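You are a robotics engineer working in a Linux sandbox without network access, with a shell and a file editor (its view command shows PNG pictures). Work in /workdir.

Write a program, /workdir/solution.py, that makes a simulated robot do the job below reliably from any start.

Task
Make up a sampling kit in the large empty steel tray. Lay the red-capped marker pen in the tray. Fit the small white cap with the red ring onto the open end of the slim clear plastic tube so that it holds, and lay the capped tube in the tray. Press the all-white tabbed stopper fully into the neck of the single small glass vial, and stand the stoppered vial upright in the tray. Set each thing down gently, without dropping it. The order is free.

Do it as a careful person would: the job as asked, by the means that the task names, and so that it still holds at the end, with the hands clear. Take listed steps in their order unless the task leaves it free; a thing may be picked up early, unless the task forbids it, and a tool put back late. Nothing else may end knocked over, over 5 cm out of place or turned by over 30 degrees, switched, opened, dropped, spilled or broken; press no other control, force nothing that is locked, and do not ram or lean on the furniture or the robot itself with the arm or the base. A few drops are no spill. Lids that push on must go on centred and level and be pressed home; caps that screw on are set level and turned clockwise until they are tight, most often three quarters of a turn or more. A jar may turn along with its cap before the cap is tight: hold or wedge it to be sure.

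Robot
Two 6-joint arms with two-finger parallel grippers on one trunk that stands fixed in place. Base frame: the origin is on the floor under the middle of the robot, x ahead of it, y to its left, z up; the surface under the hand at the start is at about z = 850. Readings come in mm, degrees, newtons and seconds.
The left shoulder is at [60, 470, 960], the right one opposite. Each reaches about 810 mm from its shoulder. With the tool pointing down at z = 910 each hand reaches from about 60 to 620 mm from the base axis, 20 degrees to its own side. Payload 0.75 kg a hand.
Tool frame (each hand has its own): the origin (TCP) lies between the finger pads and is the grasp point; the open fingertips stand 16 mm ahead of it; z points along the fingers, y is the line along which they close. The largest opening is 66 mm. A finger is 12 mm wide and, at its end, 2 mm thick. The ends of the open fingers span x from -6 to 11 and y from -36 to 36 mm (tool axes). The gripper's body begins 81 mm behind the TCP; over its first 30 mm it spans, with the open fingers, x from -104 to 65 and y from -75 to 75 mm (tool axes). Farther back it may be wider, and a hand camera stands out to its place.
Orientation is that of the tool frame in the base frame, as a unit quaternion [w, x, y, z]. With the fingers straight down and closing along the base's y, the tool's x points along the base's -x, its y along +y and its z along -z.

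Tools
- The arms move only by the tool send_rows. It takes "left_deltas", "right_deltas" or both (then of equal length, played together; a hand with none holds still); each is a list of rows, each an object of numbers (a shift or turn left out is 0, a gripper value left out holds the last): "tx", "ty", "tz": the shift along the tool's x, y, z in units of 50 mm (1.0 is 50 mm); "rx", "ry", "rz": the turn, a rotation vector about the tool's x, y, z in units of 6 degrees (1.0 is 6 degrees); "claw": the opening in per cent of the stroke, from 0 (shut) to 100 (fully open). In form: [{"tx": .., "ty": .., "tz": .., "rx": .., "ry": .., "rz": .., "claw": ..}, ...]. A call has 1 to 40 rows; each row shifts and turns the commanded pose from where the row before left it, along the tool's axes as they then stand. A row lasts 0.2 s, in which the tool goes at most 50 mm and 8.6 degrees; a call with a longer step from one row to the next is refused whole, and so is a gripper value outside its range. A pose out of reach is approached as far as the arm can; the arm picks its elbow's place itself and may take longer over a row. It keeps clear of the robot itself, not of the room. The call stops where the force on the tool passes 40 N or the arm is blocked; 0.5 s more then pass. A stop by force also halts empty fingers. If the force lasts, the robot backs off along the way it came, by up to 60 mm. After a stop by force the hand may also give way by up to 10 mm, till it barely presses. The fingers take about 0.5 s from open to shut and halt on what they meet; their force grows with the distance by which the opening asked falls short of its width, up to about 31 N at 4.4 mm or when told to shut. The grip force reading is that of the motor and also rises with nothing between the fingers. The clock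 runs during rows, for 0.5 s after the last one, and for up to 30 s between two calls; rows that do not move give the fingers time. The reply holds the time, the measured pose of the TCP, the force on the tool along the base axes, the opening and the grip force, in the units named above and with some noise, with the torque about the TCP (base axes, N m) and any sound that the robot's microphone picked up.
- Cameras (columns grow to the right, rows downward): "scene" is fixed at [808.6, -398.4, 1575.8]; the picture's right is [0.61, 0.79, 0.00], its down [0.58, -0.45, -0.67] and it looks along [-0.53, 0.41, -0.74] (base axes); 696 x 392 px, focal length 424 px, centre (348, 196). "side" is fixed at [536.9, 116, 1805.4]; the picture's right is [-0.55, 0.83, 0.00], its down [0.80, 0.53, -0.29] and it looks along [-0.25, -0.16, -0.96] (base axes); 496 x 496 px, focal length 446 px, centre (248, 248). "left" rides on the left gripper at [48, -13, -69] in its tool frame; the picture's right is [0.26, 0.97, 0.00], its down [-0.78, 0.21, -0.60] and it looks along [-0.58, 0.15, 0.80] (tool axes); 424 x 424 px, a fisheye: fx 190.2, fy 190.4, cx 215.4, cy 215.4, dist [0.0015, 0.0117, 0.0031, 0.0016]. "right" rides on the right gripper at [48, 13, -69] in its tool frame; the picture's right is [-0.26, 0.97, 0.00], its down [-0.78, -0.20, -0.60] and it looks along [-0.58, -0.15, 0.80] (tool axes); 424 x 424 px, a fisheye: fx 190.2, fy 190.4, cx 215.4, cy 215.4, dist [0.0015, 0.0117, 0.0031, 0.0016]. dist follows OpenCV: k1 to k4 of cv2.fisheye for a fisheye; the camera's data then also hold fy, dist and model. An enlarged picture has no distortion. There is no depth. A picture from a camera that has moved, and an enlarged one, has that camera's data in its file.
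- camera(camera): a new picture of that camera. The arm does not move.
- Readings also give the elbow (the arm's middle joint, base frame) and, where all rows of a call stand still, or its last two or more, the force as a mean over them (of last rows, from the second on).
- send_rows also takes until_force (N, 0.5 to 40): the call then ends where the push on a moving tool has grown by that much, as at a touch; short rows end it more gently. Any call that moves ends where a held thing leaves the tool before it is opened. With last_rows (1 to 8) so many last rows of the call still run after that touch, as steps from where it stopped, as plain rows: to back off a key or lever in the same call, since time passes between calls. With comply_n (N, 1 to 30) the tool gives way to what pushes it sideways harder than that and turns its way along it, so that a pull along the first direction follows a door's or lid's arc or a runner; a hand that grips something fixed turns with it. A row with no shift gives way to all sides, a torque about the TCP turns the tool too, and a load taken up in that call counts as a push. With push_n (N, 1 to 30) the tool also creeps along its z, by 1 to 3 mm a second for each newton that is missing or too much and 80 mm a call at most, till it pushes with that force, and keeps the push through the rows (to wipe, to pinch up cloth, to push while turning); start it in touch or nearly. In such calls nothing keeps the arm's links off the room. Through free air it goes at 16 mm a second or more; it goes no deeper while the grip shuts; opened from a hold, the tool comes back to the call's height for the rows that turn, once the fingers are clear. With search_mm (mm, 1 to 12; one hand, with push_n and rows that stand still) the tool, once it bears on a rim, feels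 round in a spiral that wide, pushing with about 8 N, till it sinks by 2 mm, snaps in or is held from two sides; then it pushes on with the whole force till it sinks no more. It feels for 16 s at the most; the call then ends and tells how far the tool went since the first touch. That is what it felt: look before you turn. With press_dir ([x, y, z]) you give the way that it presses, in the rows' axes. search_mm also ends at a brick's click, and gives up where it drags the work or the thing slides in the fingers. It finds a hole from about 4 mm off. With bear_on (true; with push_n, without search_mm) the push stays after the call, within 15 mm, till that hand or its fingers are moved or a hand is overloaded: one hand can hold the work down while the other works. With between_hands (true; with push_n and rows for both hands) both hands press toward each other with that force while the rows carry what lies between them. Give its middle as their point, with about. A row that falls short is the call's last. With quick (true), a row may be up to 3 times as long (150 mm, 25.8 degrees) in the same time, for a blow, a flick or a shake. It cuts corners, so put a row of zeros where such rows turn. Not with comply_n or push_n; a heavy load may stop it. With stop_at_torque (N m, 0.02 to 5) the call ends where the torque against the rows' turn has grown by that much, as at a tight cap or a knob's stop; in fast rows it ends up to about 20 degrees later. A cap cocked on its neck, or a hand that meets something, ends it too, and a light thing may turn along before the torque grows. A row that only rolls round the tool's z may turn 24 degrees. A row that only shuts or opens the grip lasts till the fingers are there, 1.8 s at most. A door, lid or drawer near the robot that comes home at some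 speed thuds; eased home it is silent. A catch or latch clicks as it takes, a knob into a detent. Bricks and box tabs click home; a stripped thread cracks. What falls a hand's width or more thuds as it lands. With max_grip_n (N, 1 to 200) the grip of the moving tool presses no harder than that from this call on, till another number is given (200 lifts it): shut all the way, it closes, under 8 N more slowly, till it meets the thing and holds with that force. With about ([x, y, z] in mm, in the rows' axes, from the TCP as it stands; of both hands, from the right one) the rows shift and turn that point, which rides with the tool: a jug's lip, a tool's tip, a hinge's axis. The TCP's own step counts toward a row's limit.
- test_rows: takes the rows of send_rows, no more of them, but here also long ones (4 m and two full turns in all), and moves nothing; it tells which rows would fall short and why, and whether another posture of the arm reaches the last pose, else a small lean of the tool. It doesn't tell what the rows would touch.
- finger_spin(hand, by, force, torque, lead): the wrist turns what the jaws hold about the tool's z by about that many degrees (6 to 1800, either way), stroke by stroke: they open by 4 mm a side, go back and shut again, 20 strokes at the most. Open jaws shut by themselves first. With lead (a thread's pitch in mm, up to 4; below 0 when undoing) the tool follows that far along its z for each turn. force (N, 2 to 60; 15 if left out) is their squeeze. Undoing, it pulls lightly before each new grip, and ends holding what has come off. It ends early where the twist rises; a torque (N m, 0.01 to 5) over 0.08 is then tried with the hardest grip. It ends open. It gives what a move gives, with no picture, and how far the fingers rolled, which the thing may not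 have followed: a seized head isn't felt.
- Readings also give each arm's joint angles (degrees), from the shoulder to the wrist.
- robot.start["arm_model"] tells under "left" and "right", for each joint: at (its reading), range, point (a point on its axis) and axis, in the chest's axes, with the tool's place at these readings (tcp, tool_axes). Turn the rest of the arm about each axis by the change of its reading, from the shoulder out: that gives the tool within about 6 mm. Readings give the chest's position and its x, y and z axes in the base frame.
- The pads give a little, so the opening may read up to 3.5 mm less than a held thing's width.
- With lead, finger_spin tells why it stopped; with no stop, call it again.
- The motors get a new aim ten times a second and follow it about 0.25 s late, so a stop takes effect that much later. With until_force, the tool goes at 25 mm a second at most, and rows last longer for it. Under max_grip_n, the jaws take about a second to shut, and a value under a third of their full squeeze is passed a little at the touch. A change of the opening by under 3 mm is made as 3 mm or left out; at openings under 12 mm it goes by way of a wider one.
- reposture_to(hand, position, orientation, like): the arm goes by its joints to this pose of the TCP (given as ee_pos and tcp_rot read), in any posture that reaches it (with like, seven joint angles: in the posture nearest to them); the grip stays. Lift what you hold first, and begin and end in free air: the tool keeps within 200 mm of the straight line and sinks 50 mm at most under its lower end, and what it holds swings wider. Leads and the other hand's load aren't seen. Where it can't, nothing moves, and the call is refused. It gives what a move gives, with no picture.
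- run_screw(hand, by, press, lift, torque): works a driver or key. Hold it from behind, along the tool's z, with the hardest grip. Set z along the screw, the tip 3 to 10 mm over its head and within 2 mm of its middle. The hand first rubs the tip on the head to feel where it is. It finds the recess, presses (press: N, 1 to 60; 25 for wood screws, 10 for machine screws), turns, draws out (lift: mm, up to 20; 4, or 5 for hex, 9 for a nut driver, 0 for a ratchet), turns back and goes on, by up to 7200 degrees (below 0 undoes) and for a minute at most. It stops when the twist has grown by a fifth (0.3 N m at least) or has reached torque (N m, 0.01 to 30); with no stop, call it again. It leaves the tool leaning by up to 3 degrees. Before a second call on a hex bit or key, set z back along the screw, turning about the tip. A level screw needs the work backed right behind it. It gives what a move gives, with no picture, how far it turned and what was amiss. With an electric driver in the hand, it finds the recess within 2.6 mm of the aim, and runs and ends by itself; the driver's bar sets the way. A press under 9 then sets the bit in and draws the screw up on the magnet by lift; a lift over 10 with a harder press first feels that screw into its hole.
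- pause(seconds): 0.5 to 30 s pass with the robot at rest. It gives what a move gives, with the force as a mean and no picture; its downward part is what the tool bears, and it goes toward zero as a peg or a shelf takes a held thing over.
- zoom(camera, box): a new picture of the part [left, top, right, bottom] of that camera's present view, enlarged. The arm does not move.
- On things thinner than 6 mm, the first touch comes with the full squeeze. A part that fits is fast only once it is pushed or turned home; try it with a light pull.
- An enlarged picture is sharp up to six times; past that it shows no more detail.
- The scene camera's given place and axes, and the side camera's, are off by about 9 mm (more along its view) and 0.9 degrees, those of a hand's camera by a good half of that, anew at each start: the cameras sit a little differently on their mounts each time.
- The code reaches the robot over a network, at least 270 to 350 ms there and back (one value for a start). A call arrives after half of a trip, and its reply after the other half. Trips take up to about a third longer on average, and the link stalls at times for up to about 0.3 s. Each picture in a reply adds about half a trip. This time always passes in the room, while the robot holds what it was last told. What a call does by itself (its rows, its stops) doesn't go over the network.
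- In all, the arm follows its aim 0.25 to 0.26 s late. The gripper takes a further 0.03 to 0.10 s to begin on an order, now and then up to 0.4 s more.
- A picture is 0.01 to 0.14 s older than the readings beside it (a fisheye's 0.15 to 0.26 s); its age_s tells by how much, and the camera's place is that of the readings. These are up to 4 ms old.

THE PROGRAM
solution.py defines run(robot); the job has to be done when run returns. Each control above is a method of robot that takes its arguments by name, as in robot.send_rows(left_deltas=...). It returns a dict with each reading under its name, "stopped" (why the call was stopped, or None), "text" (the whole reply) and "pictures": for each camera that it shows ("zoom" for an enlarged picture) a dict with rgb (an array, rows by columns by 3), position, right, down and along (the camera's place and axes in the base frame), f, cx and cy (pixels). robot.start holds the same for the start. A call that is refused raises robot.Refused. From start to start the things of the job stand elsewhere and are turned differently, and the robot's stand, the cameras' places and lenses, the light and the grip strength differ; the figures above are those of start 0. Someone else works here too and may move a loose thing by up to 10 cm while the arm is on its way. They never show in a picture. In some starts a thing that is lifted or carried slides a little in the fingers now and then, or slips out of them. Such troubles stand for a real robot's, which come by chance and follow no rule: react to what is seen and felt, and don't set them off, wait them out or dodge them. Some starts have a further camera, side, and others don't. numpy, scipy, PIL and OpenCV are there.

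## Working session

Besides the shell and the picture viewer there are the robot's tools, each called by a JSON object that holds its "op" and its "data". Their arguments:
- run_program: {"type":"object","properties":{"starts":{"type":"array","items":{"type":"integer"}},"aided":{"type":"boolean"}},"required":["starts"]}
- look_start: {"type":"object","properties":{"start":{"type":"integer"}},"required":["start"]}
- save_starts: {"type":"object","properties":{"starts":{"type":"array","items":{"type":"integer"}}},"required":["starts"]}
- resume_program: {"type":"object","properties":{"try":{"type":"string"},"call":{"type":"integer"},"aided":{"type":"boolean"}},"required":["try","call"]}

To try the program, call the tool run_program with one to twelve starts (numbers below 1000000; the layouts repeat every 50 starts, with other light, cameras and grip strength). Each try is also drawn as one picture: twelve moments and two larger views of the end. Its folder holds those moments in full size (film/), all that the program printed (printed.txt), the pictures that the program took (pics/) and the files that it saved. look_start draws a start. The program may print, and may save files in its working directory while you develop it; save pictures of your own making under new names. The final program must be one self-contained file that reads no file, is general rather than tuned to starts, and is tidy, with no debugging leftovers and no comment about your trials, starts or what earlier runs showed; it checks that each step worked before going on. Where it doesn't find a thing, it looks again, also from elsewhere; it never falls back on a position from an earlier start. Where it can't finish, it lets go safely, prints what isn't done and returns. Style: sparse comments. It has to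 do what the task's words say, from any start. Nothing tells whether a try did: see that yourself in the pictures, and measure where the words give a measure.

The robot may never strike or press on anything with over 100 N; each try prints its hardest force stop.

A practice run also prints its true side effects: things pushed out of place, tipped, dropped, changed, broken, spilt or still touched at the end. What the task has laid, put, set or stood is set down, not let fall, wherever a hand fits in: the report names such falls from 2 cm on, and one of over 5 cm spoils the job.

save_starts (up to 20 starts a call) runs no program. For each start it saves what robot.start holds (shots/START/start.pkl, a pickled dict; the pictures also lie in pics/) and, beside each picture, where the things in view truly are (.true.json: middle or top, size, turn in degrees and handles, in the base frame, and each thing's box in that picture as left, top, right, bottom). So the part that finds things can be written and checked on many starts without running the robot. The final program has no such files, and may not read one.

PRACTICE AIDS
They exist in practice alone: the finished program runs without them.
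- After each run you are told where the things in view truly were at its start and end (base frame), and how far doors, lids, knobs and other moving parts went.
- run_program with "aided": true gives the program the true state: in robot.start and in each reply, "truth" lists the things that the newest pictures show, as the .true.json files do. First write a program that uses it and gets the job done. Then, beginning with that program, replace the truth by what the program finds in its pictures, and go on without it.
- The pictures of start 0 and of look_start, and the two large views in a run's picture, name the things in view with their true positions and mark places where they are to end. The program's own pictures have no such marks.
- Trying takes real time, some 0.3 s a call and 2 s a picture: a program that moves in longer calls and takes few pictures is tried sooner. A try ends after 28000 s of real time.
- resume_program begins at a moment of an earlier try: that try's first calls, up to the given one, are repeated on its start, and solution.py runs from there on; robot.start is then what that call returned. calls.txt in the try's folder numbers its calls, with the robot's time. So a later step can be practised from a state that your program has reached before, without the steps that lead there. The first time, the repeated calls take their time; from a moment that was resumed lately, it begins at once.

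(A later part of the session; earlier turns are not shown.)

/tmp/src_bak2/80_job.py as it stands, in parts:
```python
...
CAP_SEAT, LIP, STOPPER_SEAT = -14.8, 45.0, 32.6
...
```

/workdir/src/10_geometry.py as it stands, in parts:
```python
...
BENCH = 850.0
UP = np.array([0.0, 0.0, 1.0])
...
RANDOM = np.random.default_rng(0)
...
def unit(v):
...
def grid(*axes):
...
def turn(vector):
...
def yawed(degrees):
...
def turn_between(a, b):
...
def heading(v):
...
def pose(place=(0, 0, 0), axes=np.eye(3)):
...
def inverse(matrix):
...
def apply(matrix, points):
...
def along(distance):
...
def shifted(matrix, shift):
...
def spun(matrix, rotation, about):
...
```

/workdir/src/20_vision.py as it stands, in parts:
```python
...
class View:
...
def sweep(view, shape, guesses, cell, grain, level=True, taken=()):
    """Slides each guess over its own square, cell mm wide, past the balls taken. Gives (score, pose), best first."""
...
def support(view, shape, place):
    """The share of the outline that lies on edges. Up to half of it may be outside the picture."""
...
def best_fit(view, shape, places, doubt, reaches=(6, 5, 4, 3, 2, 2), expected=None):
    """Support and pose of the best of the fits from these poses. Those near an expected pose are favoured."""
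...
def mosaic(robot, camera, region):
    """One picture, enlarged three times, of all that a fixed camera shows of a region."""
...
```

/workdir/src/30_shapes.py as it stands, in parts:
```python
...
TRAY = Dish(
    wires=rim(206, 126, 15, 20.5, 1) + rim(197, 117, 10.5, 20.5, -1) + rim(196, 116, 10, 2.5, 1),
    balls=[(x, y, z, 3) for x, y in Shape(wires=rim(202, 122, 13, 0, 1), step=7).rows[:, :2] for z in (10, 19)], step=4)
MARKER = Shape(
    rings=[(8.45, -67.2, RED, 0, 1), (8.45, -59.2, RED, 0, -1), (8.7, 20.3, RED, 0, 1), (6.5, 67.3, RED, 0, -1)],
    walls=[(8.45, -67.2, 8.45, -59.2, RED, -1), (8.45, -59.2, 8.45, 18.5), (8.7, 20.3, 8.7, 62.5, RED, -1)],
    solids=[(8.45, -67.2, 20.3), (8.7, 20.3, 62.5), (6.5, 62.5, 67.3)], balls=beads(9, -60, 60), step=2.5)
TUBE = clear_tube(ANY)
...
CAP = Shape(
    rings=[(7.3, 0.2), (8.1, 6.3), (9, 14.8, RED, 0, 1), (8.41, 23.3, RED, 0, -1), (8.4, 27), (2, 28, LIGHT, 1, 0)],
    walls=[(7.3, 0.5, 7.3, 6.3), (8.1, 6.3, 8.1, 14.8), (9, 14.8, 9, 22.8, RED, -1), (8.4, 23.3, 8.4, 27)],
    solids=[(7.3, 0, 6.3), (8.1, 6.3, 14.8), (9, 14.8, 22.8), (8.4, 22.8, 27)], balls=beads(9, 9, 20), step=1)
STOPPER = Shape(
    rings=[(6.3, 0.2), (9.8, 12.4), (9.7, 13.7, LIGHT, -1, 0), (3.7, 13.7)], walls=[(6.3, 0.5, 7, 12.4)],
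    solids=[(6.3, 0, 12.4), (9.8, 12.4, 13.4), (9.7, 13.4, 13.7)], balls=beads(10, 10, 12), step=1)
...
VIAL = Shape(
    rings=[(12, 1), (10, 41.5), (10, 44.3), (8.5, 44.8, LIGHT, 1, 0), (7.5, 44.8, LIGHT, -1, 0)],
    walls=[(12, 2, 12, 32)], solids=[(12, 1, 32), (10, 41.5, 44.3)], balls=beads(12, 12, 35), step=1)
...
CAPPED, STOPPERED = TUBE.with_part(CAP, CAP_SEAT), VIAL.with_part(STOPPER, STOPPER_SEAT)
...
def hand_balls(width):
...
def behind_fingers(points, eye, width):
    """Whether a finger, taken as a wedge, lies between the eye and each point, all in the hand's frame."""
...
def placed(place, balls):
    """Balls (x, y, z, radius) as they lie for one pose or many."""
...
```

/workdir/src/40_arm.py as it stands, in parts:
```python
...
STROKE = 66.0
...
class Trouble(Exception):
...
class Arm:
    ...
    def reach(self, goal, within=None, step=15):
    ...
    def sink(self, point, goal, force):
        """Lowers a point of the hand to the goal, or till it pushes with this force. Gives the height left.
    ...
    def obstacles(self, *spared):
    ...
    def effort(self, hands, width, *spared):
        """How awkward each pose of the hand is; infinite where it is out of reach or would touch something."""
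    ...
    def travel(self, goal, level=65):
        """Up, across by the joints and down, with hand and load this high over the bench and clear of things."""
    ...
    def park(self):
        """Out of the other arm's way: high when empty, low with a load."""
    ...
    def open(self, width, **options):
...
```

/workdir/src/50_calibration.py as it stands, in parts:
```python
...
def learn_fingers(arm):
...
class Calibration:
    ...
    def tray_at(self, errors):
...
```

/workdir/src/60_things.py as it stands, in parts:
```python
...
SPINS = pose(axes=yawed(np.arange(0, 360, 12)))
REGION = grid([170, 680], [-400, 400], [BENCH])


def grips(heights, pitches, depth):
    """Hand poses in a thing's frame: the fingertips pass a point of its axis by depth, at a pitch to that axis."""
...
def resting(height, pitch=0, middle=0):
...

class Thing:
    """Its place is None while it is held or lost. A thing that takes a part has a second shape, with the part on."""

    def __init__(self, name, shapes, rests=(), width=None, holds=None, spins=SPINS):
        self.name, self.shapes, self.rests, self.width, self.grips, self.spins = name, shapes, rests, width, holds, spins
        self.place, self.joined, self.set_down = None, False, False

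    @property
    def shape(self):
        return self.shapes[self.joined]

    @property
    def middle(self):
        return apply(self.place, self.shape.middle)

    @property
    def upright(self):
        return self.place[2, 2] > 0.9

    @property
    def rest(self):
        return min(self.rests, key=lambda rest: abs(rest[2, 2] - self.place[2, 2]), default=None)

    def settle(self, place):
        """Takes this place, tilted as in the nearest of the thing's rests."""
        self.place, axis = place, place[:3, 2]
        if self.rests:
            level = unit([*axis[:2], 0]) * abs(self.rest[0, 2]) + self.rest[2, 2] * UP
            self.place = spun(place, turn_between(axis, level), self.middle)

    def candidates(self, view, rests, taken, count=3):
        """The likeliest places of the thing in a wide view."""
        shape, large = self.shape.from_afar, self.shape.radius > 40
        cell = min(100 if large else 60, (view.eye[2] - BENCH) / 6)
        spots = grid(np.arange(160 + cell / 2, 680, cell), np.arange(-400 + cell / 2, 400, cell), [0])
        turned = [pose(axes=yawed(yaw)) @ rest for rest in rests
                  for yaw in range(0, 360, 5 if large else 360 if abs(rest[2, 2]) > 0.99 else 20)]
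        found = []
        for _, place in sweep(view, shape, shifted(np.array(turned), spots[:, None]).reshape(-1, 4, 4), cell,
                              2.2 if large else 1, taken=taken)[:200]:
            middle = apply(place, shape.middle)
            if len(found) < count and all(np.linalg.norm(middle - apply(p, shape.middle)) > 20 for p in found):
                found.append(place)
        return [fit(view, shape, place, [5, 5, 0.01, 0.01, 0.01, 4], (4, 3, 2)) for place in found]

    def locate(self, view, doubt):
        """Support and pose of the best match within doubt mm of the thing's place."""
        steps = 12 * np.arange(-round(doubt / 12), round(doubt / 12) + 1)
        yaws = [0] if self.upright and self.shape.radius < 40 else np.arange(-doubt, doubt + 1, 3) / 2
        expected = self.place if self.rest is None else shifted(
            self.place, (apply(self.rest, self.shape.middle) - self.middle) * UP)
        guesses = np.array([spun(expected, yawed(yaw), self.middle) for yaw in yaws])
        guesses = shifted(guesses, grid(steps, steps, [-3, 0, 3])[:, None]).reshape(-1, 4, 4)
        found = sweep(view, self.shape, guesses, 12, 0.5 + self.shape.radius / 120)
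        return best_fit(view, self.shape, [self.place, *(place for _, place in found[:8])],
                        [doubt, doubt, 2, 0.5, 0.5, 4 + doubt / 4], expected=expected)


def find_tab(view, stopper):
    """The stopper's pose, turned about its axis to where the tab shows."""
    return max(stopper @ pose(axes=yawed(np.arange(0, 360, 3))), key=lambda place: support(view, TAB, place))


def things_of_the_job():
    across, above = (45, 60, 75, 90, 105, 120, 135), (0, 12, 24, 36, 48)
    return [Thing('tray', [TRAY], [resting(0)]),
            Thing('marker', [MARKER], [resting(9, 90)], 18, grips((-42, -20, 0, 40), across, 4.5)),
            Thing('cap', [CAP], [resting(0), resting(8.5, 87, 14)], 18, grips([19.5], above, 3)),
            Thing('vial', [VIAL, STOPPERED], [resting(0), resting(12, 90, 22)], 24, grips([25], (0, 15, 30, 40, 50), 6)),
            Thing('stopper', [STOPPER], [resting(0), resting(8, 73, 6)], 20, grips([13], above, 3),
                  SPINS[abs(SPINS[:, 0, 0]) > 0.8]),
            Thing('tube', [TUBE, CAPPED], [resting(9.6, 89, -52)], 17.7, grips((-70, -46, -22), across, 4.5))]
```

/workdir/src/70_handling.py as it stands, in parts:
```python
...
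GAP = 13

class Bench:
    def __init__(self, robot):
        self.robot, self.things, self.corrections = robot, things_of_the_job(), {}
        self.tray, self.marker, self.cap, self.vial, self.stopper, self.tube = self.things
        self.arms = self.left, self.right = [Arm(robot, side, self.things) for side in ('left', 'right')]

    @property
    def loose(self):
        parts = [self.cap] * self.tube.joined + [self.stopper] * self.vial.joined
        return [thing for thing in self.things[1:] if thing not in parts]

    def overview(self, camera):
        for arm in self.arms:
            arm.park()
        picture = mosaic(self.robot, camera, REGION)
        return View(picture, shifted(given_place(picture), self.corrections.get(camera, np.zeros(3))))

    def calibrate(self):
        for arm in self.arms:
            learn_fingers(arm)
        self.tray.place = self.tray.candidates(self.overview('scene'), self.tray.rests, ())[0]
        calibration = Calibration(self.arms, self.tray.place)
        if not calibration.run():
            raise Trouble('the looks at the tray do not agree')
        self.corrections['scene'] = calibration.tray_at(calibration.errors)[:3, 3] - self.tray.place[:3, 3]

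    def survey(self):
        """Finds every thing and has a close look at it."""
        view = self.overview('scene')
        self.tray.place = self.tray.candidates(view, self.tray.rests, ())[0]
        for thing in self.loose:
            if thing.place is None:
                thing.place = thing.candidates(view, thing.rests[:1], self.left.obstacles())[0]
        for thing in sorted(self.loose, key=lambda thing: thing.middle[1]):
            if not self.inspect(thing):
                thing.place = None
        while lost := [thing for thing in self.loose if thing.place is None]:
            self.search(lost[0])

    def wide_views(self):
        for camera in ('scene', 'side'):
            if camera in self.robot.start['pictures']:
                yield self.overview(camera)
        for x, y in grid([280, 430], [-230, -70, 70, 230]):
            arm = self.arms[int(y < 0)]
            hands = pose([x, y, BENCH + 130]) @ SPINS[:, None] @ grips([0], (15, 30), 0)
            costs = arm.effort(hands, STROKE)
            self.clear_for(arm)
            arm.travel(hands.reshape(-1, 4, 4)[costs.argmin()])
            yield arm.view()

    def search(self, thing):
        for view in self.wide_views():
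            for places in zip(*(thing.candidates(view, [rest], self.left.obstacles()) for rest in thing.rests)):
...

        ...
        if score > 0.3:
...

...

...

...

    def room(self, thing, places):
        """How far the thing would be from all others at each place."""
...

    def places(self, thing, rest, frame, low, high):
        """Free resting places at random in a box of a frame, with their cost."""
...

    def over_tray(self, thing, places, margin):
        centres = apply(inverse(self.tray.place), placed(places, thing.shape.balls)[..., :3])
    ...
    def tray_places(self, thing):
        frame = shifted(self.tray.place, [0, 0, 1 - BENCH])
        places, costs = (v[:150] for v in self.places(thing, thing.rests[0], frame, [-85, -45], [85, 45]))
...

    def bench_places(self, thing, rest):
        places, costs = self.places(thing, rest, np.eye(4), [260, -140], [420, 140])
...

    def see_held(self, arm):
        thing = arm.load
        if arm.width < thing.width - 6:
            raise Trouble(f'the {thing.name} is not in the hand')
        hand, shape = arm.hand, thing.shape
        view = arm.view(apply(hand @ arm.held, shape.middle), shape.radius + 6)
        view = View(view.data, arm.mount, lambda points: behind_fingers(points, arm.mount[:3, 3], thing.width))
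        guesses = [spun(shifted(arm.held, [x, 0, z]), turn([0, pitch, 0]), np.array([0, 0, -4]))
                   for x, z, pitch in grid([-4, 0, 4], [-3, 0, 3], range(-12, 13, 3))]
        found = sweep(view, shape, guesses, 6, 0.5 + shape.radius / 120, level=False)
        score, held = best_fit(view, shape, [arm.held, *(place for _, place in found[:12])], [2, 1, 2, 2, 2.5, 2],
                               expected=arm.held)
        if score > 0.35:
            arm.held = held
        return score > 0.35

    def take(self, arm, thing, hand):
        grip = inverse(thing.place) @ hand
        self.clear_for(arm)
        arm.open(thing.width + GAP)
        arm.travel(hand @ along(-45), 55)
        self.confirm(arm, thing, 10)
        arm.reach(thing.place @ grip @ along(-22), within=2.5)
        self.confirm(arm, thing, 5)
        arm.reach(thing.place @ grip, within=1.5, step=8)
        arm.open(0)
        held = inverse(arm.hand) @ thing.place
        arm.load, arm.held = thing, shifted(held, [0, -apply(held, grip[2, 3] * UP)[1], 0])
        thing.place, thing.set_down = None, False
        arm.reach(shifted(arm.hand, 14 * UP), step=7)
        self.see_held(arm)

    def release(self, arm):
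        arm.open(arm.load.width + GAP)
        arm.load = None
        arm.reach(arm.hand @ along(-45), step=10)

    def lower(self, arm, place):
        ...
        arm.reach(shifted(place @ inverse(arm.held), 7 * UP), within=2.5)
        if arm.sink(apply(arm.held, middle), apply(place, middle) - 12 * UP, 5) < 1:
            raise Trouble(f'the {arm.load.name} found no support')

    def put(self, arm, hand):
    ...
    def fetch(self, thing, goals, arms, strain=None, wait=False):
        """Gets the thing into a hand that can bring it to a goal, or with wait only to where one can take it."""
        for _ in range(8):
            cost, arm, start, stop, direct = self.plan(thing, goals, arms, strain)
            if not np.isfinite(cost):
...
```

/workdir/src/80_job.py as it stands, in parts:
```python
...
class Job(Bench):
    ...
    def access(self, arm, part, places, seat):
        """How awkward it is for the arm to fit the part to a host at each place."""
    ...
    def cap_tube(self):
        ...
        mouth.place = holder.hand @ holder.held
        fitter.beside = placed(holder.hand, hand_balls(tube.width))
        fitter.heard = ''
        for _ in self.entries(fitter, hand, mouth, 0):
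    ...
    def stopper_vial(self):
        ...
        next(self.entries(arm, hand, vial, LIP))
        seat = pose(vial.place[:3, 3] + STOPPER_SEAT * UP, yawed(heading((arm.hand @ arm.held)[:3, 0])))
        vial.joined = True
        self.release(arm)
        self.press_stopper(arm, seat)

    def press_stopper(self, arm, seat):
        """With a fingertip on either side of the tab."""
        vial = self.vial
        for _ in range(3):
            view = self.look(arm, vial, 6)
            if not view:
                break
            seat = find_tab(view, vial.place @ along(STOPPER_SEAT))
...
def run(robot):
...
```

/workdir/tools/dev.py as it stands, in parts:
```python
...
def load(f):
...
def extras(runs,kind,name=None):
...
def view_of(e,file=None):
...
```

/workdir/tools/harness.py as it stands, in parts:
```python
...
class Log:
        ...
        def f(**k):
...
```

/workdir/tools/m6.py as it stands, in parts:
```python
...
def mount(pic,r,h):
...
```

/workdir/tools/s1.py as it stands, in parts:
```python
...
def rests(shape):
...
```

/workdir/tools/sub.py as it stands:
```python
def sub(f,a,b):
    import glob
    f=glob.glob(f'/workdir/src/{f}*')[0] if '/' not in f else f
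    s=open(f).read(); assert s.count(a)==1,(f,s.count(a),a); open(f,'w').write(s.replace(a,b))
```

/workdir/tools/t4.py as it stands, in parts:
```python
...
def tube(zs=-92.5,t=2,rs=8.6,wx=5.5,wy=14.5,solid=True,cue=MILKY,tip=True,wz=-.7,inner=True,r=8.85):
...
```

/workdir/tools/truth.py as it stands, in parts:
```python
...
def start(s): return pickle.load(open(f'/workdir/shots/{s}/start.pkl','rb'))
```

View /workdir/v/a.png

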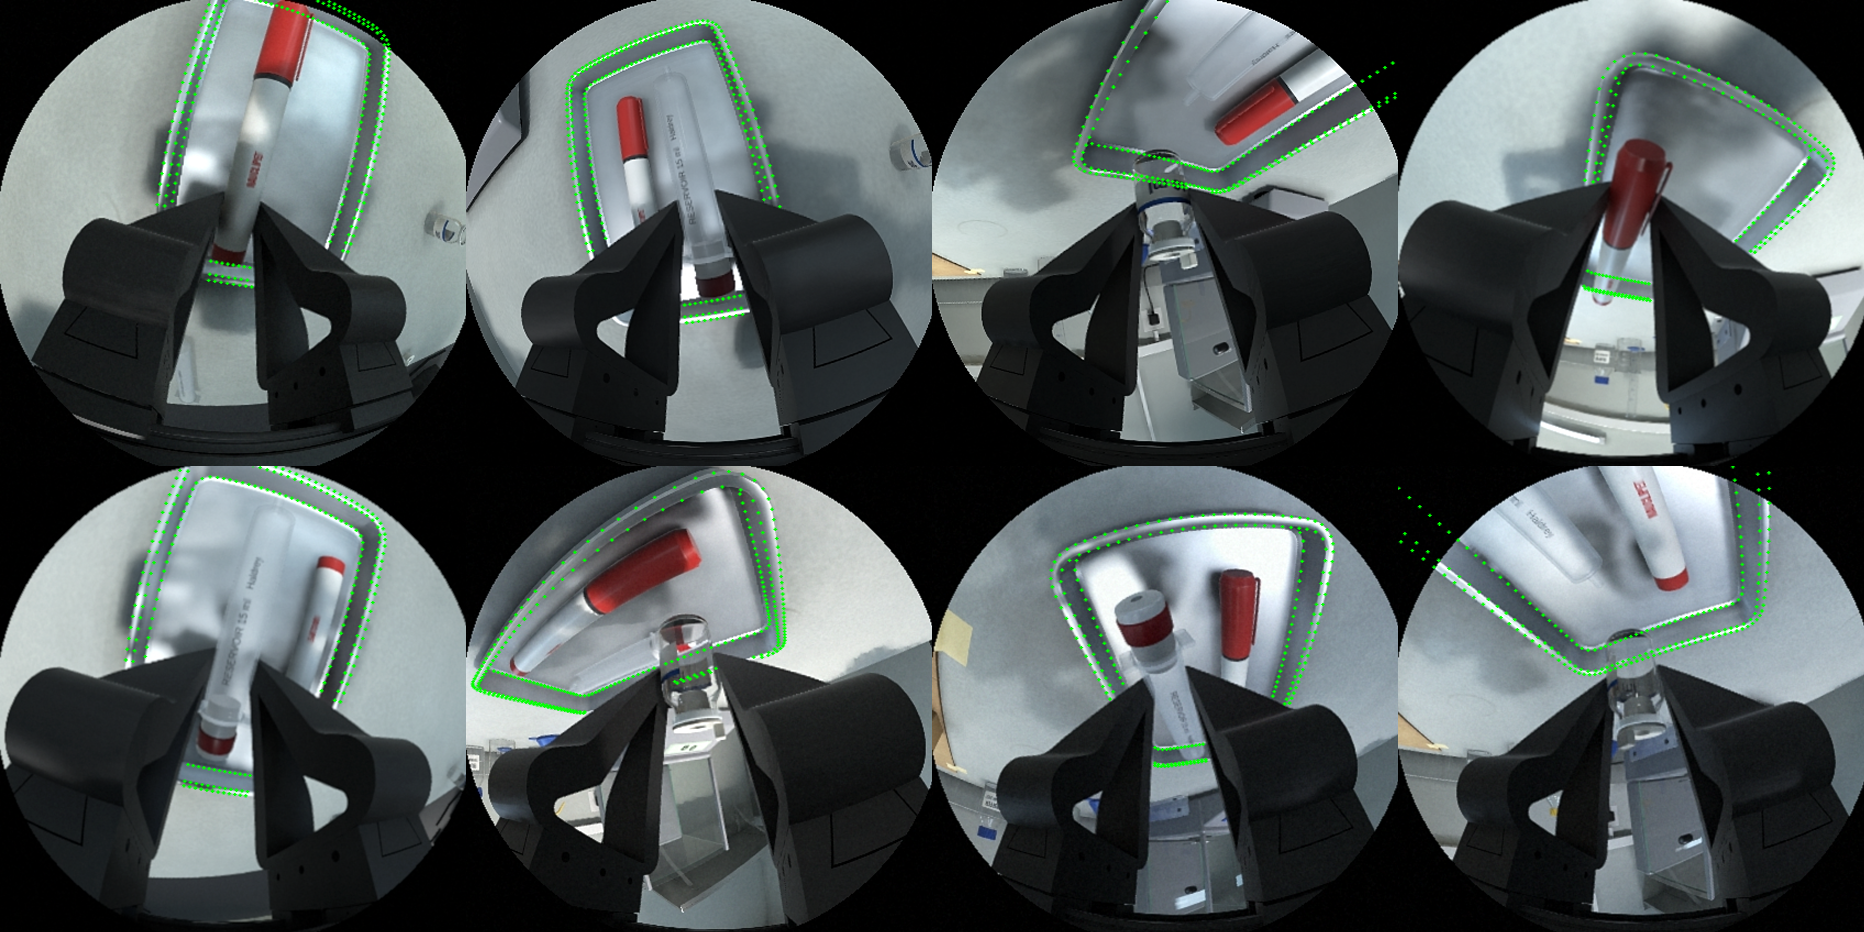

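```bash
cd /workdir; python3 - <<'E'
import sys; sys.path.insert(0,'tools')
from sub import sub
sub('60','''    def settle(self, place):''','''    @property
    def grounded(self):
        """The place at the height of the thing's rest."""
        lift = apply(self.rest, self.shape.middle) - self.middle if self.rests else 0
        return shifted(self.place, lift * UP)

    def settle(self, place):''')
s=open('src/60_things.py').read()
a=s.index("        steps = 12 * np.arange"); b=s.index("def find_tab")
s=s[:a]+'''        cell, heights = (24, [0]) if doubt > 24 else (12, [-3, 0, 3])
        steps = cell * np.arange(-round(doubt / cell), round(doubt / cell) + 1)
        yaws = [0] if self.upright and self.shape.radius < 40 else np.linspace(-1, 1, 9) * min(doubt / 2, 12)
        guesses = np.array([spun(self.grounded, yawed(yaw), self.middle) for yaw in yaws])
        guesses = shifted(guesses, grid(steps, steps, heights)[:, None]).reshape(-1, 4, 4)
        found = sweep(view, self.shape, guesses, cell, cell / 24 + self.shape.radius / 120)
        return best_fit(view, self.shape, [self.place, *(place for _, place in found[:10])],
                        [doubt, doubt, 2, 0.5, 0.5, 4 + min(doubt / 4, 8)], expected=self.grounded)


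'''+s[b:]
open('src/60_things.py','w').write(s)
E
cd tools; cat > t8.py <<'E'
from dev import *
import collections
runs=sorted(glob.glob('../runs/028_start[0234]'))+['../runs/027_start1']
TH={t.name:t for t in things_of_the_job()}
T=TH['tray']
for e in extras(runs,'look','tray'):
    v=view_of(e); T.place=e['prior']; t0=time.time(); s,p=T.locate(v,96)
    print(e['run'][-10:],'%.2f'%s,(p[:3,3]-e['truth']['centre']+[0,0,11]).round(1),'t%.1f'%(time.time()-t0),end=' | ')
    for k in range(8):
        d=[30,50,70,100][k%4]; a=RANDOM.uniform(0,6.28)
        T.place=shifted(p,[d*np.cos(a),d*np.sin(a),0]); s,q=T.locate(v,96); print('%.2f(%.0f)'%(s,np.linalg.norm(q[:3,3]-p[:3,3])),end=' ')
    print()
D=collections.defaultdict(list)
for e in extras(runs,'look'):
    if e['args']!=(24,) or e['score']<.45: continue
    v=view_of(e); m=apply(e['place'],globals()[e['shape']].middle)
    for n,t in TH.items():
        if n=='tray': continue
        for k,rest in enumerate(t.rests):
            yaw=heading(e['place'][:3,2]) if abs(e['place'][2,2])<.5 else RANDOM.uniform(0,360)
            a=RANDOM.uniform(0,6.28)
            t.place=pose([m[0]+40*np.cos(a),m[1]+40*np.sin(a),0],yawed(yaw+RANDOM.uniform(-8,8)))@rest
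            s,p=t.locate(v,48)
            D[(n,k,e['shape'])].append(s if p is not None else 0)
            if globals()[e['shape']] is t.shape and k==0: D[(n,k,'off')].append(np.linalg.norm(apply(p,t.shape.middle)-m))
for k,v in sorted(D.items()):
    if max(v)>.38: print(k,np.round(v,2))
E
python3 t8.py; python3 - <<'E'
import pickle
L=pickle.load(open('../runs/028_start4/log.pkl','rb')); last=None
for i,l in enumerate(L[:130]):
    for t in l[2].get('truth') or []:
        if t['name']=='marker pen' and (t['centre'],t['yaw'])!=last: last=(t['centre'],t['yaw']); print(i,l[0],last,l[2].get('left_ee_pos'))
E
```

```text
028_start3 0.73 [ 1.1 -6.6 -0.5] t0.7 | 0.73(14) 0.73(0) 0.73(14) 0.72(13) 0.73(13) 0.73(0) 0.73(13) 0.73(13) 
028_start3 0.82 [ 1.9 -5.4 -0.9] t0.7 | 0.82(0) 0.82(0) 0.82(0) 0.82(0) 0.82(0) 0.82(0) 0.82(0) 0.82(0) 
028_start3 0.71 [ 1.7 -6.4 -1. ] t0.7 | 0.71(0) 0.71(0) 0.71(0) 0.71(0) 0.71(0) 0.63(4) 0.63(4) 0.71(0) 
028_start4 0.53 [10.5  0.5 -1.1] t0.9 | 0.64(6) 0.65(6) 0.51(2) 0.54(0) 0.28(9) 0.65(6) 0.65(6) 0.65(6) 
028_start4 0.74 [ 5.6  4.  -0.1] t0.8 | 0.74(0) 0.74(0) 0.74(0) 0.74(0) 0.74(0) 0.74(0) 0.74(0) 0.74(0) 
028_start4 0.54 [ 5.3  4.2 -1.6] t0.9 | 0.50(1) 0.54(0) 0.47(3) 0.50(1) 0.54(0) 0.47(6) 0.48(6) 0.54(0) 
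027_start1 0.65 [-0.7 -3.3 -0.3] t0.9 | 0.19(150) 0.65(0) 0.65(0) 0.53(5) 0.65(0) 0.54(6) 0.65(0) 0.65(0) 
027_start1 0.63 [-0.9 -3.2 -0.2] t0.7 | 0.64(0) 0.64(0) 0.64(0) 0.60(2) 0.64(0) 0.64(0) 0.60(2) 0.64(0) 
('cap', 0, 'CAP') [0.68 0.7  0.72 0.71 0.75 0.74 0.77 0.77 0.78 0.74 0.74]
('cap', 0, 'MARKER') [0.48 0.46 0.44 0.27 0.48 0.47 0.46 0.43 0.34 0.35 0.36 0.46 0.3  0.41]
('cap', 0, 'STOPPER') [0.37 0.36 0.35 0.77 0.3  0.28 0.27 0.31 0.7  0.31 0.31]
('cap', 0, 'TUBE') [0.24 0.3  0.3  0.29 0.28 0.28 0.33 0.27 0.5  0.29]
('cap', 0, 'VIAL') [0.31 0.37 0.41 0.29 0.44 0.3  0.38 0.37 0.36 0.37 0.37]
('cap', 1, 'CAPPED') [0.74 0.66 0.65]
('cap', 1, 'MARKER') [0.41 0.41 0.43 0.33 0.45 0.47 0.49 0.42 0.45 0.42 0.45 0.4  0.4  0.36]
('cap', 1, 'STOPPER') [0.15 0.16 0.19 0.19 0.27 0.4  0.23 0.17 0.18 0.18 0.2 ]
('cap', 1, 'STOPPERED') [0.34 0.34 0.42]
('cap', 1, 'TUBE') [0.3  0.5  0.4  0.25 0.29 0.18 0.27 0.33 0.38 0.39]
('cap', 1, 'VIAL') [0.42 0.31 0.34 0.31 0.34 0.34 0.35 0.35 0.39 0.45 0.35]
('marker', 0, 'CAPPED') [0.38 0.79 0.83]
('marker', 0, 'MARKER') [0.81 0.83 0.83 0.89 0.83 0.83 0.82 0.81 0.73 0.81 0.83 0.79 0.73 0.8 ]
('marker', 0, 'STOPPERED') [0.42 0.28 0.44]
('marker', 0, 'TUBE') [0.3  0.6  0.38 0.22 0.28 0.26 0.81 0.3  0.27 0.75]
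('marker', 0, 'off') [1.84 1.63 1.68 0.31 1.71 0.69 1.88 1.94 2.03 1.36 0.98 2.42 0.38 0.24]
('stopper', 0, 'CAP') [0.49 0.47 0.43 0.53 0.46 0.49 0.4  0.46 0.5  0.68 0.69]
('stopper', 0, 'CAPPED') [0.48 0.37 0.35]
('stopper', 0, 'MARKER') [0.36 0.34 0.34 0.37 0.41 0.42 0.42 0.39 0.43 0.31 0.38 0.41 0.42 0.35]
('stopper', 0, 'STOPPER') [0.73 0.78 0.79 0.66 0.68 0.68 0.76 0.78 0.66 0.66 0.61]
('stopper', 0, 'STOPPERED') [0.52 0.32 0.39]
('stopper', 0, 'TUBE') [0.34 0.39 0.42 0.38 0.37 0.32 0.32 0.37 0.34 0.39]
('stopper', 0, 'VIAL') [0.66 0.71 0.71 0.66 0.7  0.74 0.55 0.64 0.7  0.75 0.73]
('stopper', 0, 'off') [3.05 2.37 2.45 2.46 1.53 1.36 2.07 2.42 2.64 2.74 0.46]
('stopper', 1, 'CAP') [0.42 0.28 0.29 0.29 0.28 0.29 0.27 0.32 0.31 0.24 0.32]
('stopper', 1, 'CAPPED') [0.45 0.45 0.42]
('stopper', 1, 'MARKER') [0.47 0.48 0.47 0.49 0.48 0.5  0.45 0.45 0.31 0.46 0.43 0.45 0.53 0.47]
('stopper', 1, 'STOPPER') [0.33 0.28 0.32 0.3  0.31 0.39 0.27 0.31 0.27 0.25 0.26]
('stopper', 1, 'STOPPERED') [0.51 0.45 0.39]
('stopper', 1, 'TUBE') [0.42 0.45 0.43 0.34 0.36 0.36 0.44 0.41 0.42 0.41]
('stopper', 1, 'VIAL') [0.38 0.37 0.35 0.5  0.72 0.73 0.5  0.38 0.46 0.51 0.44]
('tube', 0, 'CAPPED') [0.58 0.41 0.56]
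('tube', 0, 'MARKER') [0.62 0.58 0.53 0.61 0.53 0.63 0.52 0.6  0.51 0.55 0.53 0.55 0.54 0.57]
('tube', 0, 'STOPPER') [0.2  0.23 0.25 0.3  0.46 0.38 0.21 0.19 0.23 0.24 0.25]
('tube', 0, 'TUBE') [0.54 0.77 0.78 0.6  0.61 0.51 0.72 0.65 0.72 0.59]
('tube', 0, 'VIAL') [0.29 0.34 0.37 0.44 0.28 0.43 0.38 0.43 0.41 0.39 0.4 ]
('tube', 0, 'off') [1.5  0.   0.01 0.31 3.54 2.56 0.37 1.27 0.01 1.17]
('vial', 0, 'CAP') [0.27 0.23 0.25 0.23 0.24 0.25 0.31 0.29 0.39 0.24 0.31]
('vial', 0, 'CAPPED') [0.59 0.39 0.49]
('vial', 0, 'MARKER') [0.53 0.41 0.35 0.3  0.42 0.42 0.42 0.44 0.46 0.34 0.4  0.39 0.47 0.36]
('vial', 0, 'STOPPERED') [0.6  0.46 0.45]
('vial', 0, 'TUBE') [0.3  0.3  0.28 0.26 0.21 0.25 0.33 0.28 0.45 0.24]
('vial', 0, 'VIAL') [0.79 0.81 0.82 0.83 0.81 0.81 0.88 0.88 0.83 0.86 0.87]
('vial', 1, 'CAPPED') [0.48 0.41 0.42]
('vial', 1, 'MARKER') [0.52 0.5  0.48 0.44 0.57 0.57 0.51 0.51 0.55 0.44 0.53 0.47 0.37 0.37]
('vial', 1, 'STOPPER') [0.19 0.19 0.22 0.36 0.4  0.32 0.23 0.28 0.23 0.24 0.22]
('vial', 1, 'STOPPERED') [0.5  0.34 0.34]
('vial', 1, 'TUBE') [0.41 0.4  0.35 0.24 0.36 0.32 0.35 0.2  0.3  0.27]
('vial', 1, 'VIAL') [0.38 0.37 0.36 0.41 0.45 0.39 0.41 0.38 0.46 0.38 0.33]
0 start ([242.0, 224.0, 859.0], -52.0) [263.0, 123.5, 1107.6]
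77 send_rows ([313.0, 165.0, 859.0], -51.0) [246.8, 225.5, 922.2]
126 send_rows ([313.0, 166.0, 859.0], -51.0) [318.1, 165.9, 868.7]
127 send_rows ([312.0, 167.0, 870.0], -51.0) [316.4, 167.5, 880.2]
129 send_rows ([311.0, 168.0, 892.0], -51.0) [315.4, 167.6, 901.2]
```

```bash
cd /workdir/tools; cat s5.py s7.py; ls ../runs | tr '\n' ' '
```

```text
from s3 import *
which=sys.argv[1].split(',')
for run in sys.argv[2:]:
    v,T=overview(run); things=things_of_the_job(); o=[]; t0=time.time()
    for t in things:
        m=apply(T[t.name],t.shape.middle)
        taken=np.vstack([[0,0,0,0]]+[placed(x.place,x.shape.balls) for x in things if x.place is not None])
        if t.name in which or which==['all']:
            C=t.candidates(v,t.rests[:1],taken,4)
            ok=[np.linalg.norm(apply(p,t.shape.middle)-m)<35 and (t.name=='tray' or angle(p[:3,2],T[t.name][:3,2])<15) for p in C]
            o.append(t.name+' '+' '.join('%.2f%s'%(sweep(v,t.shape.from_afar,[p],8,2.2 if t.shape.radius>40 else 1)[0][0],'*' if k else '') for p,k in zip(C,ok)))
            if any(ok): t.place=C[ok.index(True)]
        if t.place is None:
            t.place=sweep(v,t.shape,[spun(T[t.name],yawed(a),m) for a in range(-6,7,2)],50,1)[0][1]
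    print(run[5:],' | '.join(o),round(time.time()-t0))
from dev import *
ims=[]
for run in sys.argv[1:]:
    r=Replay(run); T={SHORT[n]:true_pose(t) for n,t in true_things(r.L[0][2]).items() if n in SHORT}
    for k in range(2):
        v=View(mosaic(r,'scene',REGION)); t=things_of_the_job()[0]
        C=t.candidates(v,t.rests,(),4)
        print(run,k,[((p[:2,3]-T['tray'][:2,3]).round(1),round(support(v,TRAY,p),2)) for p in C])
        v.data['rgb']=v.data['rgb'].astype(np.uint8); ims.append(draw(v,[(TRAY,C[0])],2,.3))
mont(ims[:2],2,'../v/a.png',600)
003_start1 004_start1 005_start0 005_start11 006_start13 007_start0 007_start1 007_start2 007_start3 007_start4 007_start5 008_start0 008_start5 009_start5 010_start0 010_start16 010_start2 010_start7 011_start0 011_start16 011_start2 011_start21 011_start4 011_start7 012_start0 012_start1 012_start2 012_start3 013_start1 014_start1 014_start2 014_start3 015_start1 016_start1 017_start1 018_start1 019_start1 020_start1 021_start1 022_start1 023_start1 024_start1 025_start1 026_start1 027_start1 028_start0 028_start2 028_start3 028_start4 
```

```bash
cd /workdir; cp -r src /tmp/src_bak3; python3 - <<'E'
import sys; sys.path.insert(0,'tools')
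from sub import sub
def between(f,a,b,new):
    import glob
    p=glob.glob('src/'+f+'*')[0]; s=open(p).read(); i=s.index(a); j=s.index(b,i) if b else len(s)
    open(p,'w').write(s[:i]+new+s[j:])
between('60','class Thing:','    def candidates','''class Thing:
    """Its place is None while it is held or lost. A thing that takes a part has a second shape, with the part on."""

    def __init__(self, name, shapes, rests=(), width=None, holds=None, spins=SPINS):
        self.name, self.shapes, self.rests, self.width, self.grips, self.spins = name, shapes, rests, width, holds, spins
        self.place, self.joined, self.pressed, self.set_down = None, False, False, False

    @property
    def shape(self):
        return self.shapes[self.joined]

    @property
    def middle(self):
        return apply(self.place, self.shape.middle)

    @property
    def upright(self):
        return self.place[2, 2] > 0.9

    @property
    def rest(self):
        return min(self.rests, key=lambda rest: abs(rest[2, 2] - self.place[2, 2]))

    def grounded(self, place):
        """The place, brought to the height of the thing's rest."""
        return shifted(place, apply(self.rest - place, self.shape.middle) * UP) if self.rests else place

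    def settle(self, place):
        """Takes this place, tilted as in the nearest of the thing's rests."""
        self.place, axis = place, place[:3, 2]
        if self.rests:
            level = unit([*axis[:2], 0]) * abs(self.rest[0, 2]) + self.rest[2, 2] * UP
            self.place = spun(place, turn_between(axis, level), self.middle)

''')
between('60','    def locate','def find_tab','''    def match(self, view, shape, place, doubt, taken=()):
        cell, heights = (24, [0]) if doubt > 12 else (12, [-3, 0, 3])
        steps = cell * np.arange(-round(doubt / cell), round(doubt / cell) + 1)
        yaws = [0] if self.upright and shape.radius < 40 else np.linspace(-1, 1, 9) * min(doubt / 2, 12)
        expected = self.grounded(place)
        guesses = np.array([spun(expected, yawed(yaw), apply(expected, shape.middle)) for yaw in yaws])
        guesses = shifted(guesses, grid(steps, steps, heights)[:, None]).reshape(-1, 4, 4)
        found = sweep(view, shape, guesses, cell, cell / 24 + shape.radius / 120, taken=taken)
        return best_fit(view, shape, [place, *(guess for _, guess in found[:10])],
                        [doubt, doubt, 2, 0.5, 0.5, 4 + min(doubt / 4, 8)], expected=expected)

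    def locate(self, view, doubt, taken=()):
        """Support and pose of the best match within doubt mm of the thing's place."""
        near = self.match(view, self.shape, self.place, min(doubt, 12))
        if doubt <= 12:
            return near
        far = self.match(view, self.shape, self.match(view, self.shape, self.place, doubt, taken)[1], 8)
        return far if far[0] > near[0] + 0.05 else near

    def recognise(self, view):
        """Settles the thing where the view shows it, with or without its part, and gives the support."""
        found = [self.match(view, shape, self.place, 8) for shape in self.shapes]
        joined = bool(np.argmax([score + 0.1 * (k == self.joined) for k, (score, _) in enumerate(found)]))
        score, place = found[joined]
        if score > SEEN:
            self.joined, self.pressed = joined, self.pressed and joined
            self.settle(place)
        return score


''')
sub('60',"REGION = grid([170, 680], [-400, 400], [BENCH])\n","REGION = grid([170, 680], [-400, 400], [BENCH])\nSEEN = 0.45\n")
between('60','def things_of_the_job',None,'''def things_of_the_job():
    across, above = (45, 60, 75, 90, 105, 120, 135), (0, 12, 24, 36, 48)
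    return [Thing('tray', [TRAY], [resting(0)], holds=grips([20], (0, 20, 40), 0)),
            Thing('marker', [MARKER], [resting(9, 90)], 18, grips((-42, -20, 0, 40), across, 4.5)),
            Thing('cap', [CAP], [resting(0), resting(8.5, 87, 14), resting(28, 180)], 18,
                  np.concatenate([grips([19.5], above, 3), grips([19.5], (132, 144), 2)])),
            Thing('vial', [VIAL, STOPPERED], [resting(0), resting(12, 90, 22)], 24, grips([25], (0, 15, 30, 40, 50), 6)),
            Thing('stopper', [STOPPER], [resting(0), resting(8, 73, 6)], 20, grips([13], above, 3),
                  SPINS[abs(SPINS[:, 0, 0]) > 0.8]),
            Thing('tube', [TUBE, CAPPED], [resting(9.6, 89, -52)], 17.7, grips((-70, -46, -22), across, 4.5))]
''')
between('70','class Bench:','    def room','''class Bench:
    def __init__(self, robot):
        self.robot, self.things, self.calibrated, self.last_overview = robot, things_of_the_job(), False, None
        self.tray, self.marker, self.cap, self.vial, self.stopper, self.tube = self.things
        self.arms = self.left, self.right = [Arm(robot, side, self.things) for side in ('left', 'right')]

    def overview(self, camera):
        for arm in self.arms:
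            arm.park()
        self.last_overview = View(mosaic(self.robot, camera, REGION))
        return self.last_overview

    def calibrate(self):
        for arm in self.arms:
            if not learn_fingers(arm):
                arm.travel(shifted(arm.hand, [0, 60 * np.sign(arm.chain.shoulder[1]), 0]))
                if not learn_fingers(arm):
                    raise Trouble(f'the {arm.side} camera does not show the fingers')
        calibration = Calibration(self.arms, self.tray.candidates(self.overview('scene'), self.tray.rests, ())[0])
        if not calibration.run():
            raise Trouble('the looks at the tray do not agree')
        self.tray.place, self.calibrated = calibration.tray_at(calibration.errors), True

    def lost(self):
        parts = [self.cap] * self.tube.joined + [self.stopper] * self.vial.joined
        return [thing for thing in self.things if thing.place is None and thing not in parts]

    def survey(self):
        """Has a close look at every thing, and searches for those that are not where they were."""
        self.last_overview = None
        for thing in self.things:
            if thing.place is not None and not self.inspect(thing):
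                thing.place, thing.set_down = None, False
        while lost := self.lost():
            self.search(lost[0])

    def wide_views(self):
        if self.last_overview:
            yield self.last_overview
        for camera in ('scene', 'side'):
            if camera in self.robot.start['pictures']:
                yield self.overview(camera)
        for x, y in grid([280, 430], [-230, -70, 70, 230]):
            arm = self.arms[int(y < 0)]
            hands = pose([x, y, BENCH + 130]) @ SPINS[:, None] @ grips([0], (15, 30), 0)
            costs = arm.effort(hands, STROKE)
            self.clear_for(arm)
            arm.travel(hands.reshape(-1, 4, 4)[costs.argmin()])
            yield arm.view()

    def search(self, thing):
        for view in self.wide_views():
            taken = [ball for other in self.things if other.place is not None
                     for ball in placed(other.locate(view, 36)[1], other.shape.balls)]
            for places in zip(*(thing.candidates(view, [rest], taken) for rest in thing.rests)):
                for thing.place in places:
                    if self.inspect(thing):
                        return
                    thing.place = None
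        raise Trouble(f'the {thing.name} is not to be seen')

    def look(self, arm, thing, doubt):
        """The view in which the thing was found again, if it was."""
        if thing is self.tray:
            view, doubt = arm.view(), 96
        else:
            view = arm.view(thing.middle, thing.shape.radius + doubt)
        score, place = thing.locate(view, doubt)
        if score > SEEN:
            thing.settle(place)
            return view

    def confirm(self, arm, thing, doubt):
        before = thing.middle
        if not self.look(arm, thing, doubt) or np.linalg.norm(thing.middle - before) > doubt + 15:
            raise Trouble(f'the {thing.name} is not where it was')

    def clear_for(self, arm):
        for other in self.arms:
            if other is not arm:
                other.park()

    def inspect(self, thing):
        """Whether a close look finds the thing near its place."""
        radius, central = thing.shape.radius, abs(thing.grips[:, 2, 3] - thing.shape.middle[2]) < 15
        hands = (thing.place @ SPINS[:, None] @ thing.grips[central] @ along(-50 - radius / 2)).reshape(-1, 4, 4)
        costs = np.array([arm.effort(hands, STROKE, thing) for arm in self.arms])
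        if not np.isfinite(costs.min()):
            return False
        side, best = np.unravel_index(costs.argmin(), costs.shape)
        arm = self.arms[side]
        self.clear_for(arm)
        arm.travel(hands[best])
        arm.open(STROKE)
        if thing is self.tray:
            return bool(self.look(arm, thing, 0))
        thing.settle(thing.locate(arm.view(thing.middle, radius + 48), 48, arm.obstacles(thing))[1])
        view = arm.view(thing.middle, radius + 6)
        if thing.recognise(view) < SEEN or self.room(thing, thing.place) < -6:
            return False
        if thing is self.stopper:
            thing.place = find_tab(view, thing.place)
        return True

''')
between('70','    def places','    def over_tray','''    def places(self, thing, rest, frame, low, high, wish=16):
        """Free resting places at random in a box of a frame, with their cost for lack of the wished room."""
        spots = RANDOM.uniform(low, high, (4000, 2))
        places = frame @ pose(np.pad(spots, ((0, 0), (0, 1))), yawed(RANDOM.uniform(0, 360, 4000))) @ rest
        room = self.room(thing, places)
        return places[room > 5], 7 * (1 - room[room > 5] / wish).clip(0) ** 2

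''')
sub('70',"frame = shifted(self.tray.place, [0, 0, 1 - BENCH])","frame = pose([*self.tray.place[:2, 3], 1], yawed(heading(self.tray.place[:3, 0])))")
between('70','    def bench_places','    def see_held','''    def bench_places(self, thing, rest, side=140, wish=16):
        places, costs = self.places(thing, rest, np.eye(4), [260, -side], [420, side], wish)
        outside = ~self.over_tray(thing, places, 5)
        return places[outside][:80], costs[outside][:80]

    def plan(self, thing, goals, arms, strain=None, toll=1):
        """The cost, the arm, its grip unless it holds the thing, its next stop, and whether this stop is a goal.

        Where no good grip leads to a goal, the thing is set down on the way and taken anew, for a toll.
        """
        holder = next((arm for arm in self.arms if arm.load is thing), None)
        holds = thing.grips if holder is None else np.concatenate([thing.grips, [inverse(holder.held)]])
        off_middle = ((holds[:, 2, 3] - thing.shape.middle[2]) / 70) ** 2

        def efforts(arm, places, costs, spins=SPINS, strains=off_middle):
            hands = places[:, None, None] @ spins[:, None] @ holds
            return arm.effort(hands, thing.width + GAP, thing) + costs[:, None, None] + strains, hands

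        def options(stops, direct):
            for arm, (costs, hands) in stops.items():
                if holder is None:
                    spins = thing.spins if thing.upright else SPINS
                    taking = efforts(arm, thing.grounded(thing.place)[None], np.zeros(1), spins)[0][0]
                    spin, k = np.unravel_index((taking + costs.min((0, 1))).argmin(), taking.shape)
                    cost, grip = taking[spin, k], spins[spin] @ holds[k]
                else:
                    cost, grip, k = 0 if arm is holder else np.inf, None, -1
                stop = np.unravel_index(costs[..., k].argmin(), costs.shape[:2])
                yield cost + costs[(*stop, k)], arm, grip, hands[(*stop, k)], direct

        ends = {arm: efforts(arm, *goals, strains=strain(holds) if strain else off_middle) for arm in arms}
        best = min(options(ends, True), key=lambda option: option[0])
        for rest in thing.rests[:2]:
            if best[0] > (3 + toll if rest is thing.rests[0] else 1000):
                spots = self.bench_places(thing, rest)
                relays = {arm: efforts(arm, *spots) for arm in self.arms if arm.load in (None, thing)}
                onward = np.min([(relays[arm][0] + ends[arm][0].min((0, 1))).min((1, 2)) for arm in arms], 0) + toll
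                relays = {arm: (costs + onward[:, None, None], hands) for arm, (costs, hands) in relays.items()}
                best = min(best, *options(relays, False), key=lambda option: option[0])
        return best

''')
between('70','    def see_held','    def release','''    def see_held(self, arm):
        """Finds how the load lies between the fingers, also where it has slid."""
        thing, shape = arm.load, arm.load.shape
        if arm.width < thing.width - 6:
            raise Trouble(f'the {thing.name} is not in the hand')
        picture = arm.view(apply(arm.hand @ arm.held, shape.middle), shape.radius + 8).data
        view = View(picture, arm.mount, lambda points: behind_fingers(points, arm.mount[:3, 3], thing.width))

        def match(held, reach, expected=None):
            guesses = [spun(shifted(held, [x, 0, z]), turn([0, pitch, 0]), np.array([0, 0, -4]))
                       for x, z, pitch in grid(*(np.arange(-n, n + 1, step) for n, step in zip(reach, (4, 3, 3))))]
            found = sweep(view, shape, guesses, 6, 0.5 + shape.radius / 120, level=False)
            return best_fit(view, shape, [held, *(place for _, place in found[:12])], [2, 1, 2, 2, 2.5, 2],
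                            expected=expected)

        near, far = match(arm.held, (4, 3, 12), arm.held), match(arm.held, (16, 9, 36))
        score, held = far if far[0] > max(near[0] + 0.08, SEEN) else near
        if score > 0.35:
            arm.held = held
        return score > 0.35

    def take(self, arm, thing, grip):
        self.clear_for(arm)
        arm.open(thing.width + GAP)
        arm.travel(thing.place @ grip @ along(-45), 55)
        self.confirm(arm, thing, 10)
        arm.reach(thing.place @ grip @ along(-22), within=2.5)
        self.confirm(arm, thing, 5)
        arm.reach(thing.place @ grip, within=1.5, step=8)
        arm.open(0)
        held = inverse(arm.hand) @ thing.place
        arm.load, arm.held = thing, shifted(held, [0, -apply(held, grip[2, 3] * UP)[1], 0])
        thing.place, thing.set_down = None, False
        arm.reach(shifted(arm.hand, 14 * UP), step=7)
        self.see_held(arm)

''')
sub('70','''        if arm.sink(apply(arm.held, middle), apply(place, middle) - 12 * UP, 5) < 1:
            raise Trouble(f'the {arm.load.name} found no support')''','''        if not 1 < arm.sink(apply(arm.held, middle), apply(place, middle) - 12 * UP, 5) < 18:
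            raise Trouble(f'the {arm.load.name} did not touch down where it should')''')
between('70','        for _ in range(8):\n            cost, arm, start',None,'''        for toll in (1, 1, 3, 3, 9, 9, 27, 27):
            cost, arm, grip, stop, direct = self.plan(thing, goals, arms, strain, toll)
            if not np.isfinite(cost):
                break
            if direct and (grip is None or wait):
                return arm, stop
            if grip is None:
                self.put(arm, stop)
            else:
                self.take(arm, thing, grip)
        raise Trouble(f'no way to move the {thing.name}')
''')
sub('80','''        fitter.beside = placed(holder.hand, hand_balls(tube.width))
        fitter.heard''','''        fitter.beside = np.vstack([placed(holder.hand, hand_balls(tube.width)), placed(mouth.place, TUBE.balls)])
        fitter.heard''')
sub('80','''        seat = pose(vial.place[:3, 3] + STOPPER_SEAT * UP, yawed(heading((arm.hand @ arm.held)[:3, 0])))
        vial.joined = True
        self.release(arm)
        self.press_stopper(arm, seat)

    def press_stopper(self, arm, seat):
        """With a fingertip on either side of the tab."""
        vial = self.vial
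        for _ in range(3):
            view = self.look(arm, vial, 6)
''','''        vial.joined = True
        self.release(arm)

    def press_stopper(self):
        """With a fingertip on either side of the tab."""
        vial = self.vial
        self.stand_vial()
        arm = min(self.arms, key=lambda arm: self.access(arm, self.stopper, vial.place[None], STOPPER_SEAT))
        for _ in range(3):
            view = self.look(arm, vial, 6)
''')
E
grep -n "def stopper_vial" -A45 src/80_job.py
```

```text
93:    def stopper_vial(self):
94-        stopper, vial = self.stopper, self.vial
95-        if not vial.upright or min(self.access(arm, stopper, vial.place[None], STOPPER_SEAT) for arm in self.arms) > 1:
96-            places, costs = self.bench_places(vial, vial.rests[0])
97-            costs += 3 * np.min([self.access(arm, stopper, places, STOPPER_SEAT) for arm in self.arms], 0)
98-            self.put(*self.fetch(vial, (places, costs), self.arms))
99-        seats = (vial.place @ along(LIP + 20))[None], np.zeros(1)
100-        arm, hand = self.fetch(stopper, seats, self.arms, from_above)
101-        next(self.entries(arm, hand, vial, LIP))
102-        vial.joined = True
103-        self.release(arm)
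104-
105-    def press_stopper(self):
106-        """With a fingertip on either side of the tab."""
107-        vial = self.vial
108-        self.stand_vial()
109-        arm = min(self.arms, key=lambda arm: self.access(arm, self.stopper, vial.place[None], STOPPER_SEAT))
110-        for _ in range(3):
111-            view = self.look(arm, vial, 6)
112-            if not view:
113-                break
114-            seat = find_tab(view, vial.place @ along(STOPPER_SEAT))
115-            hands = seat @ pose([-1, 0, 13.7], yawed([0, 180]) @ DOWN)
116-            hand = hands[arm.effort(hands, 11, vial).argmin()]
117-            arm.travel(shifted(hand, 25 * UP))
118-            arm.open(11)
119-            arm.reach(shifted(hand, 10 * UP), within=1.5, step=5)
120-            proud = arm.sink(np.zeros(3), hand[:3, 3] - 6 * UP, 12) - 6
121-            arm.reach(shifted(arm.hand, 30 * UP), step=6)
122-            arm.open(vial.width + GAP)
123-            if abs(proud) < 2.5:
124-                return self.confirm(arm, vial, 6)
125-        raise Trouble('the stopper is not home')
126-
127-    def part_hands(self):
128-        upper = max(self.arms, key=lambda arm: arm.hand[2, 3])
129-        upper.park()
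130-        for arm in self.arms:
131-            arm.beside = np.zeros((1, 4))
132-
133-    def empty_hands(self):
134-        for arm in self.arms:
135-            arm.send([{}] * 2)
136-            if arm.load and arm.width < arm.load.width - 6:
137-                arm.load = None
138-        self.part_hands()
```

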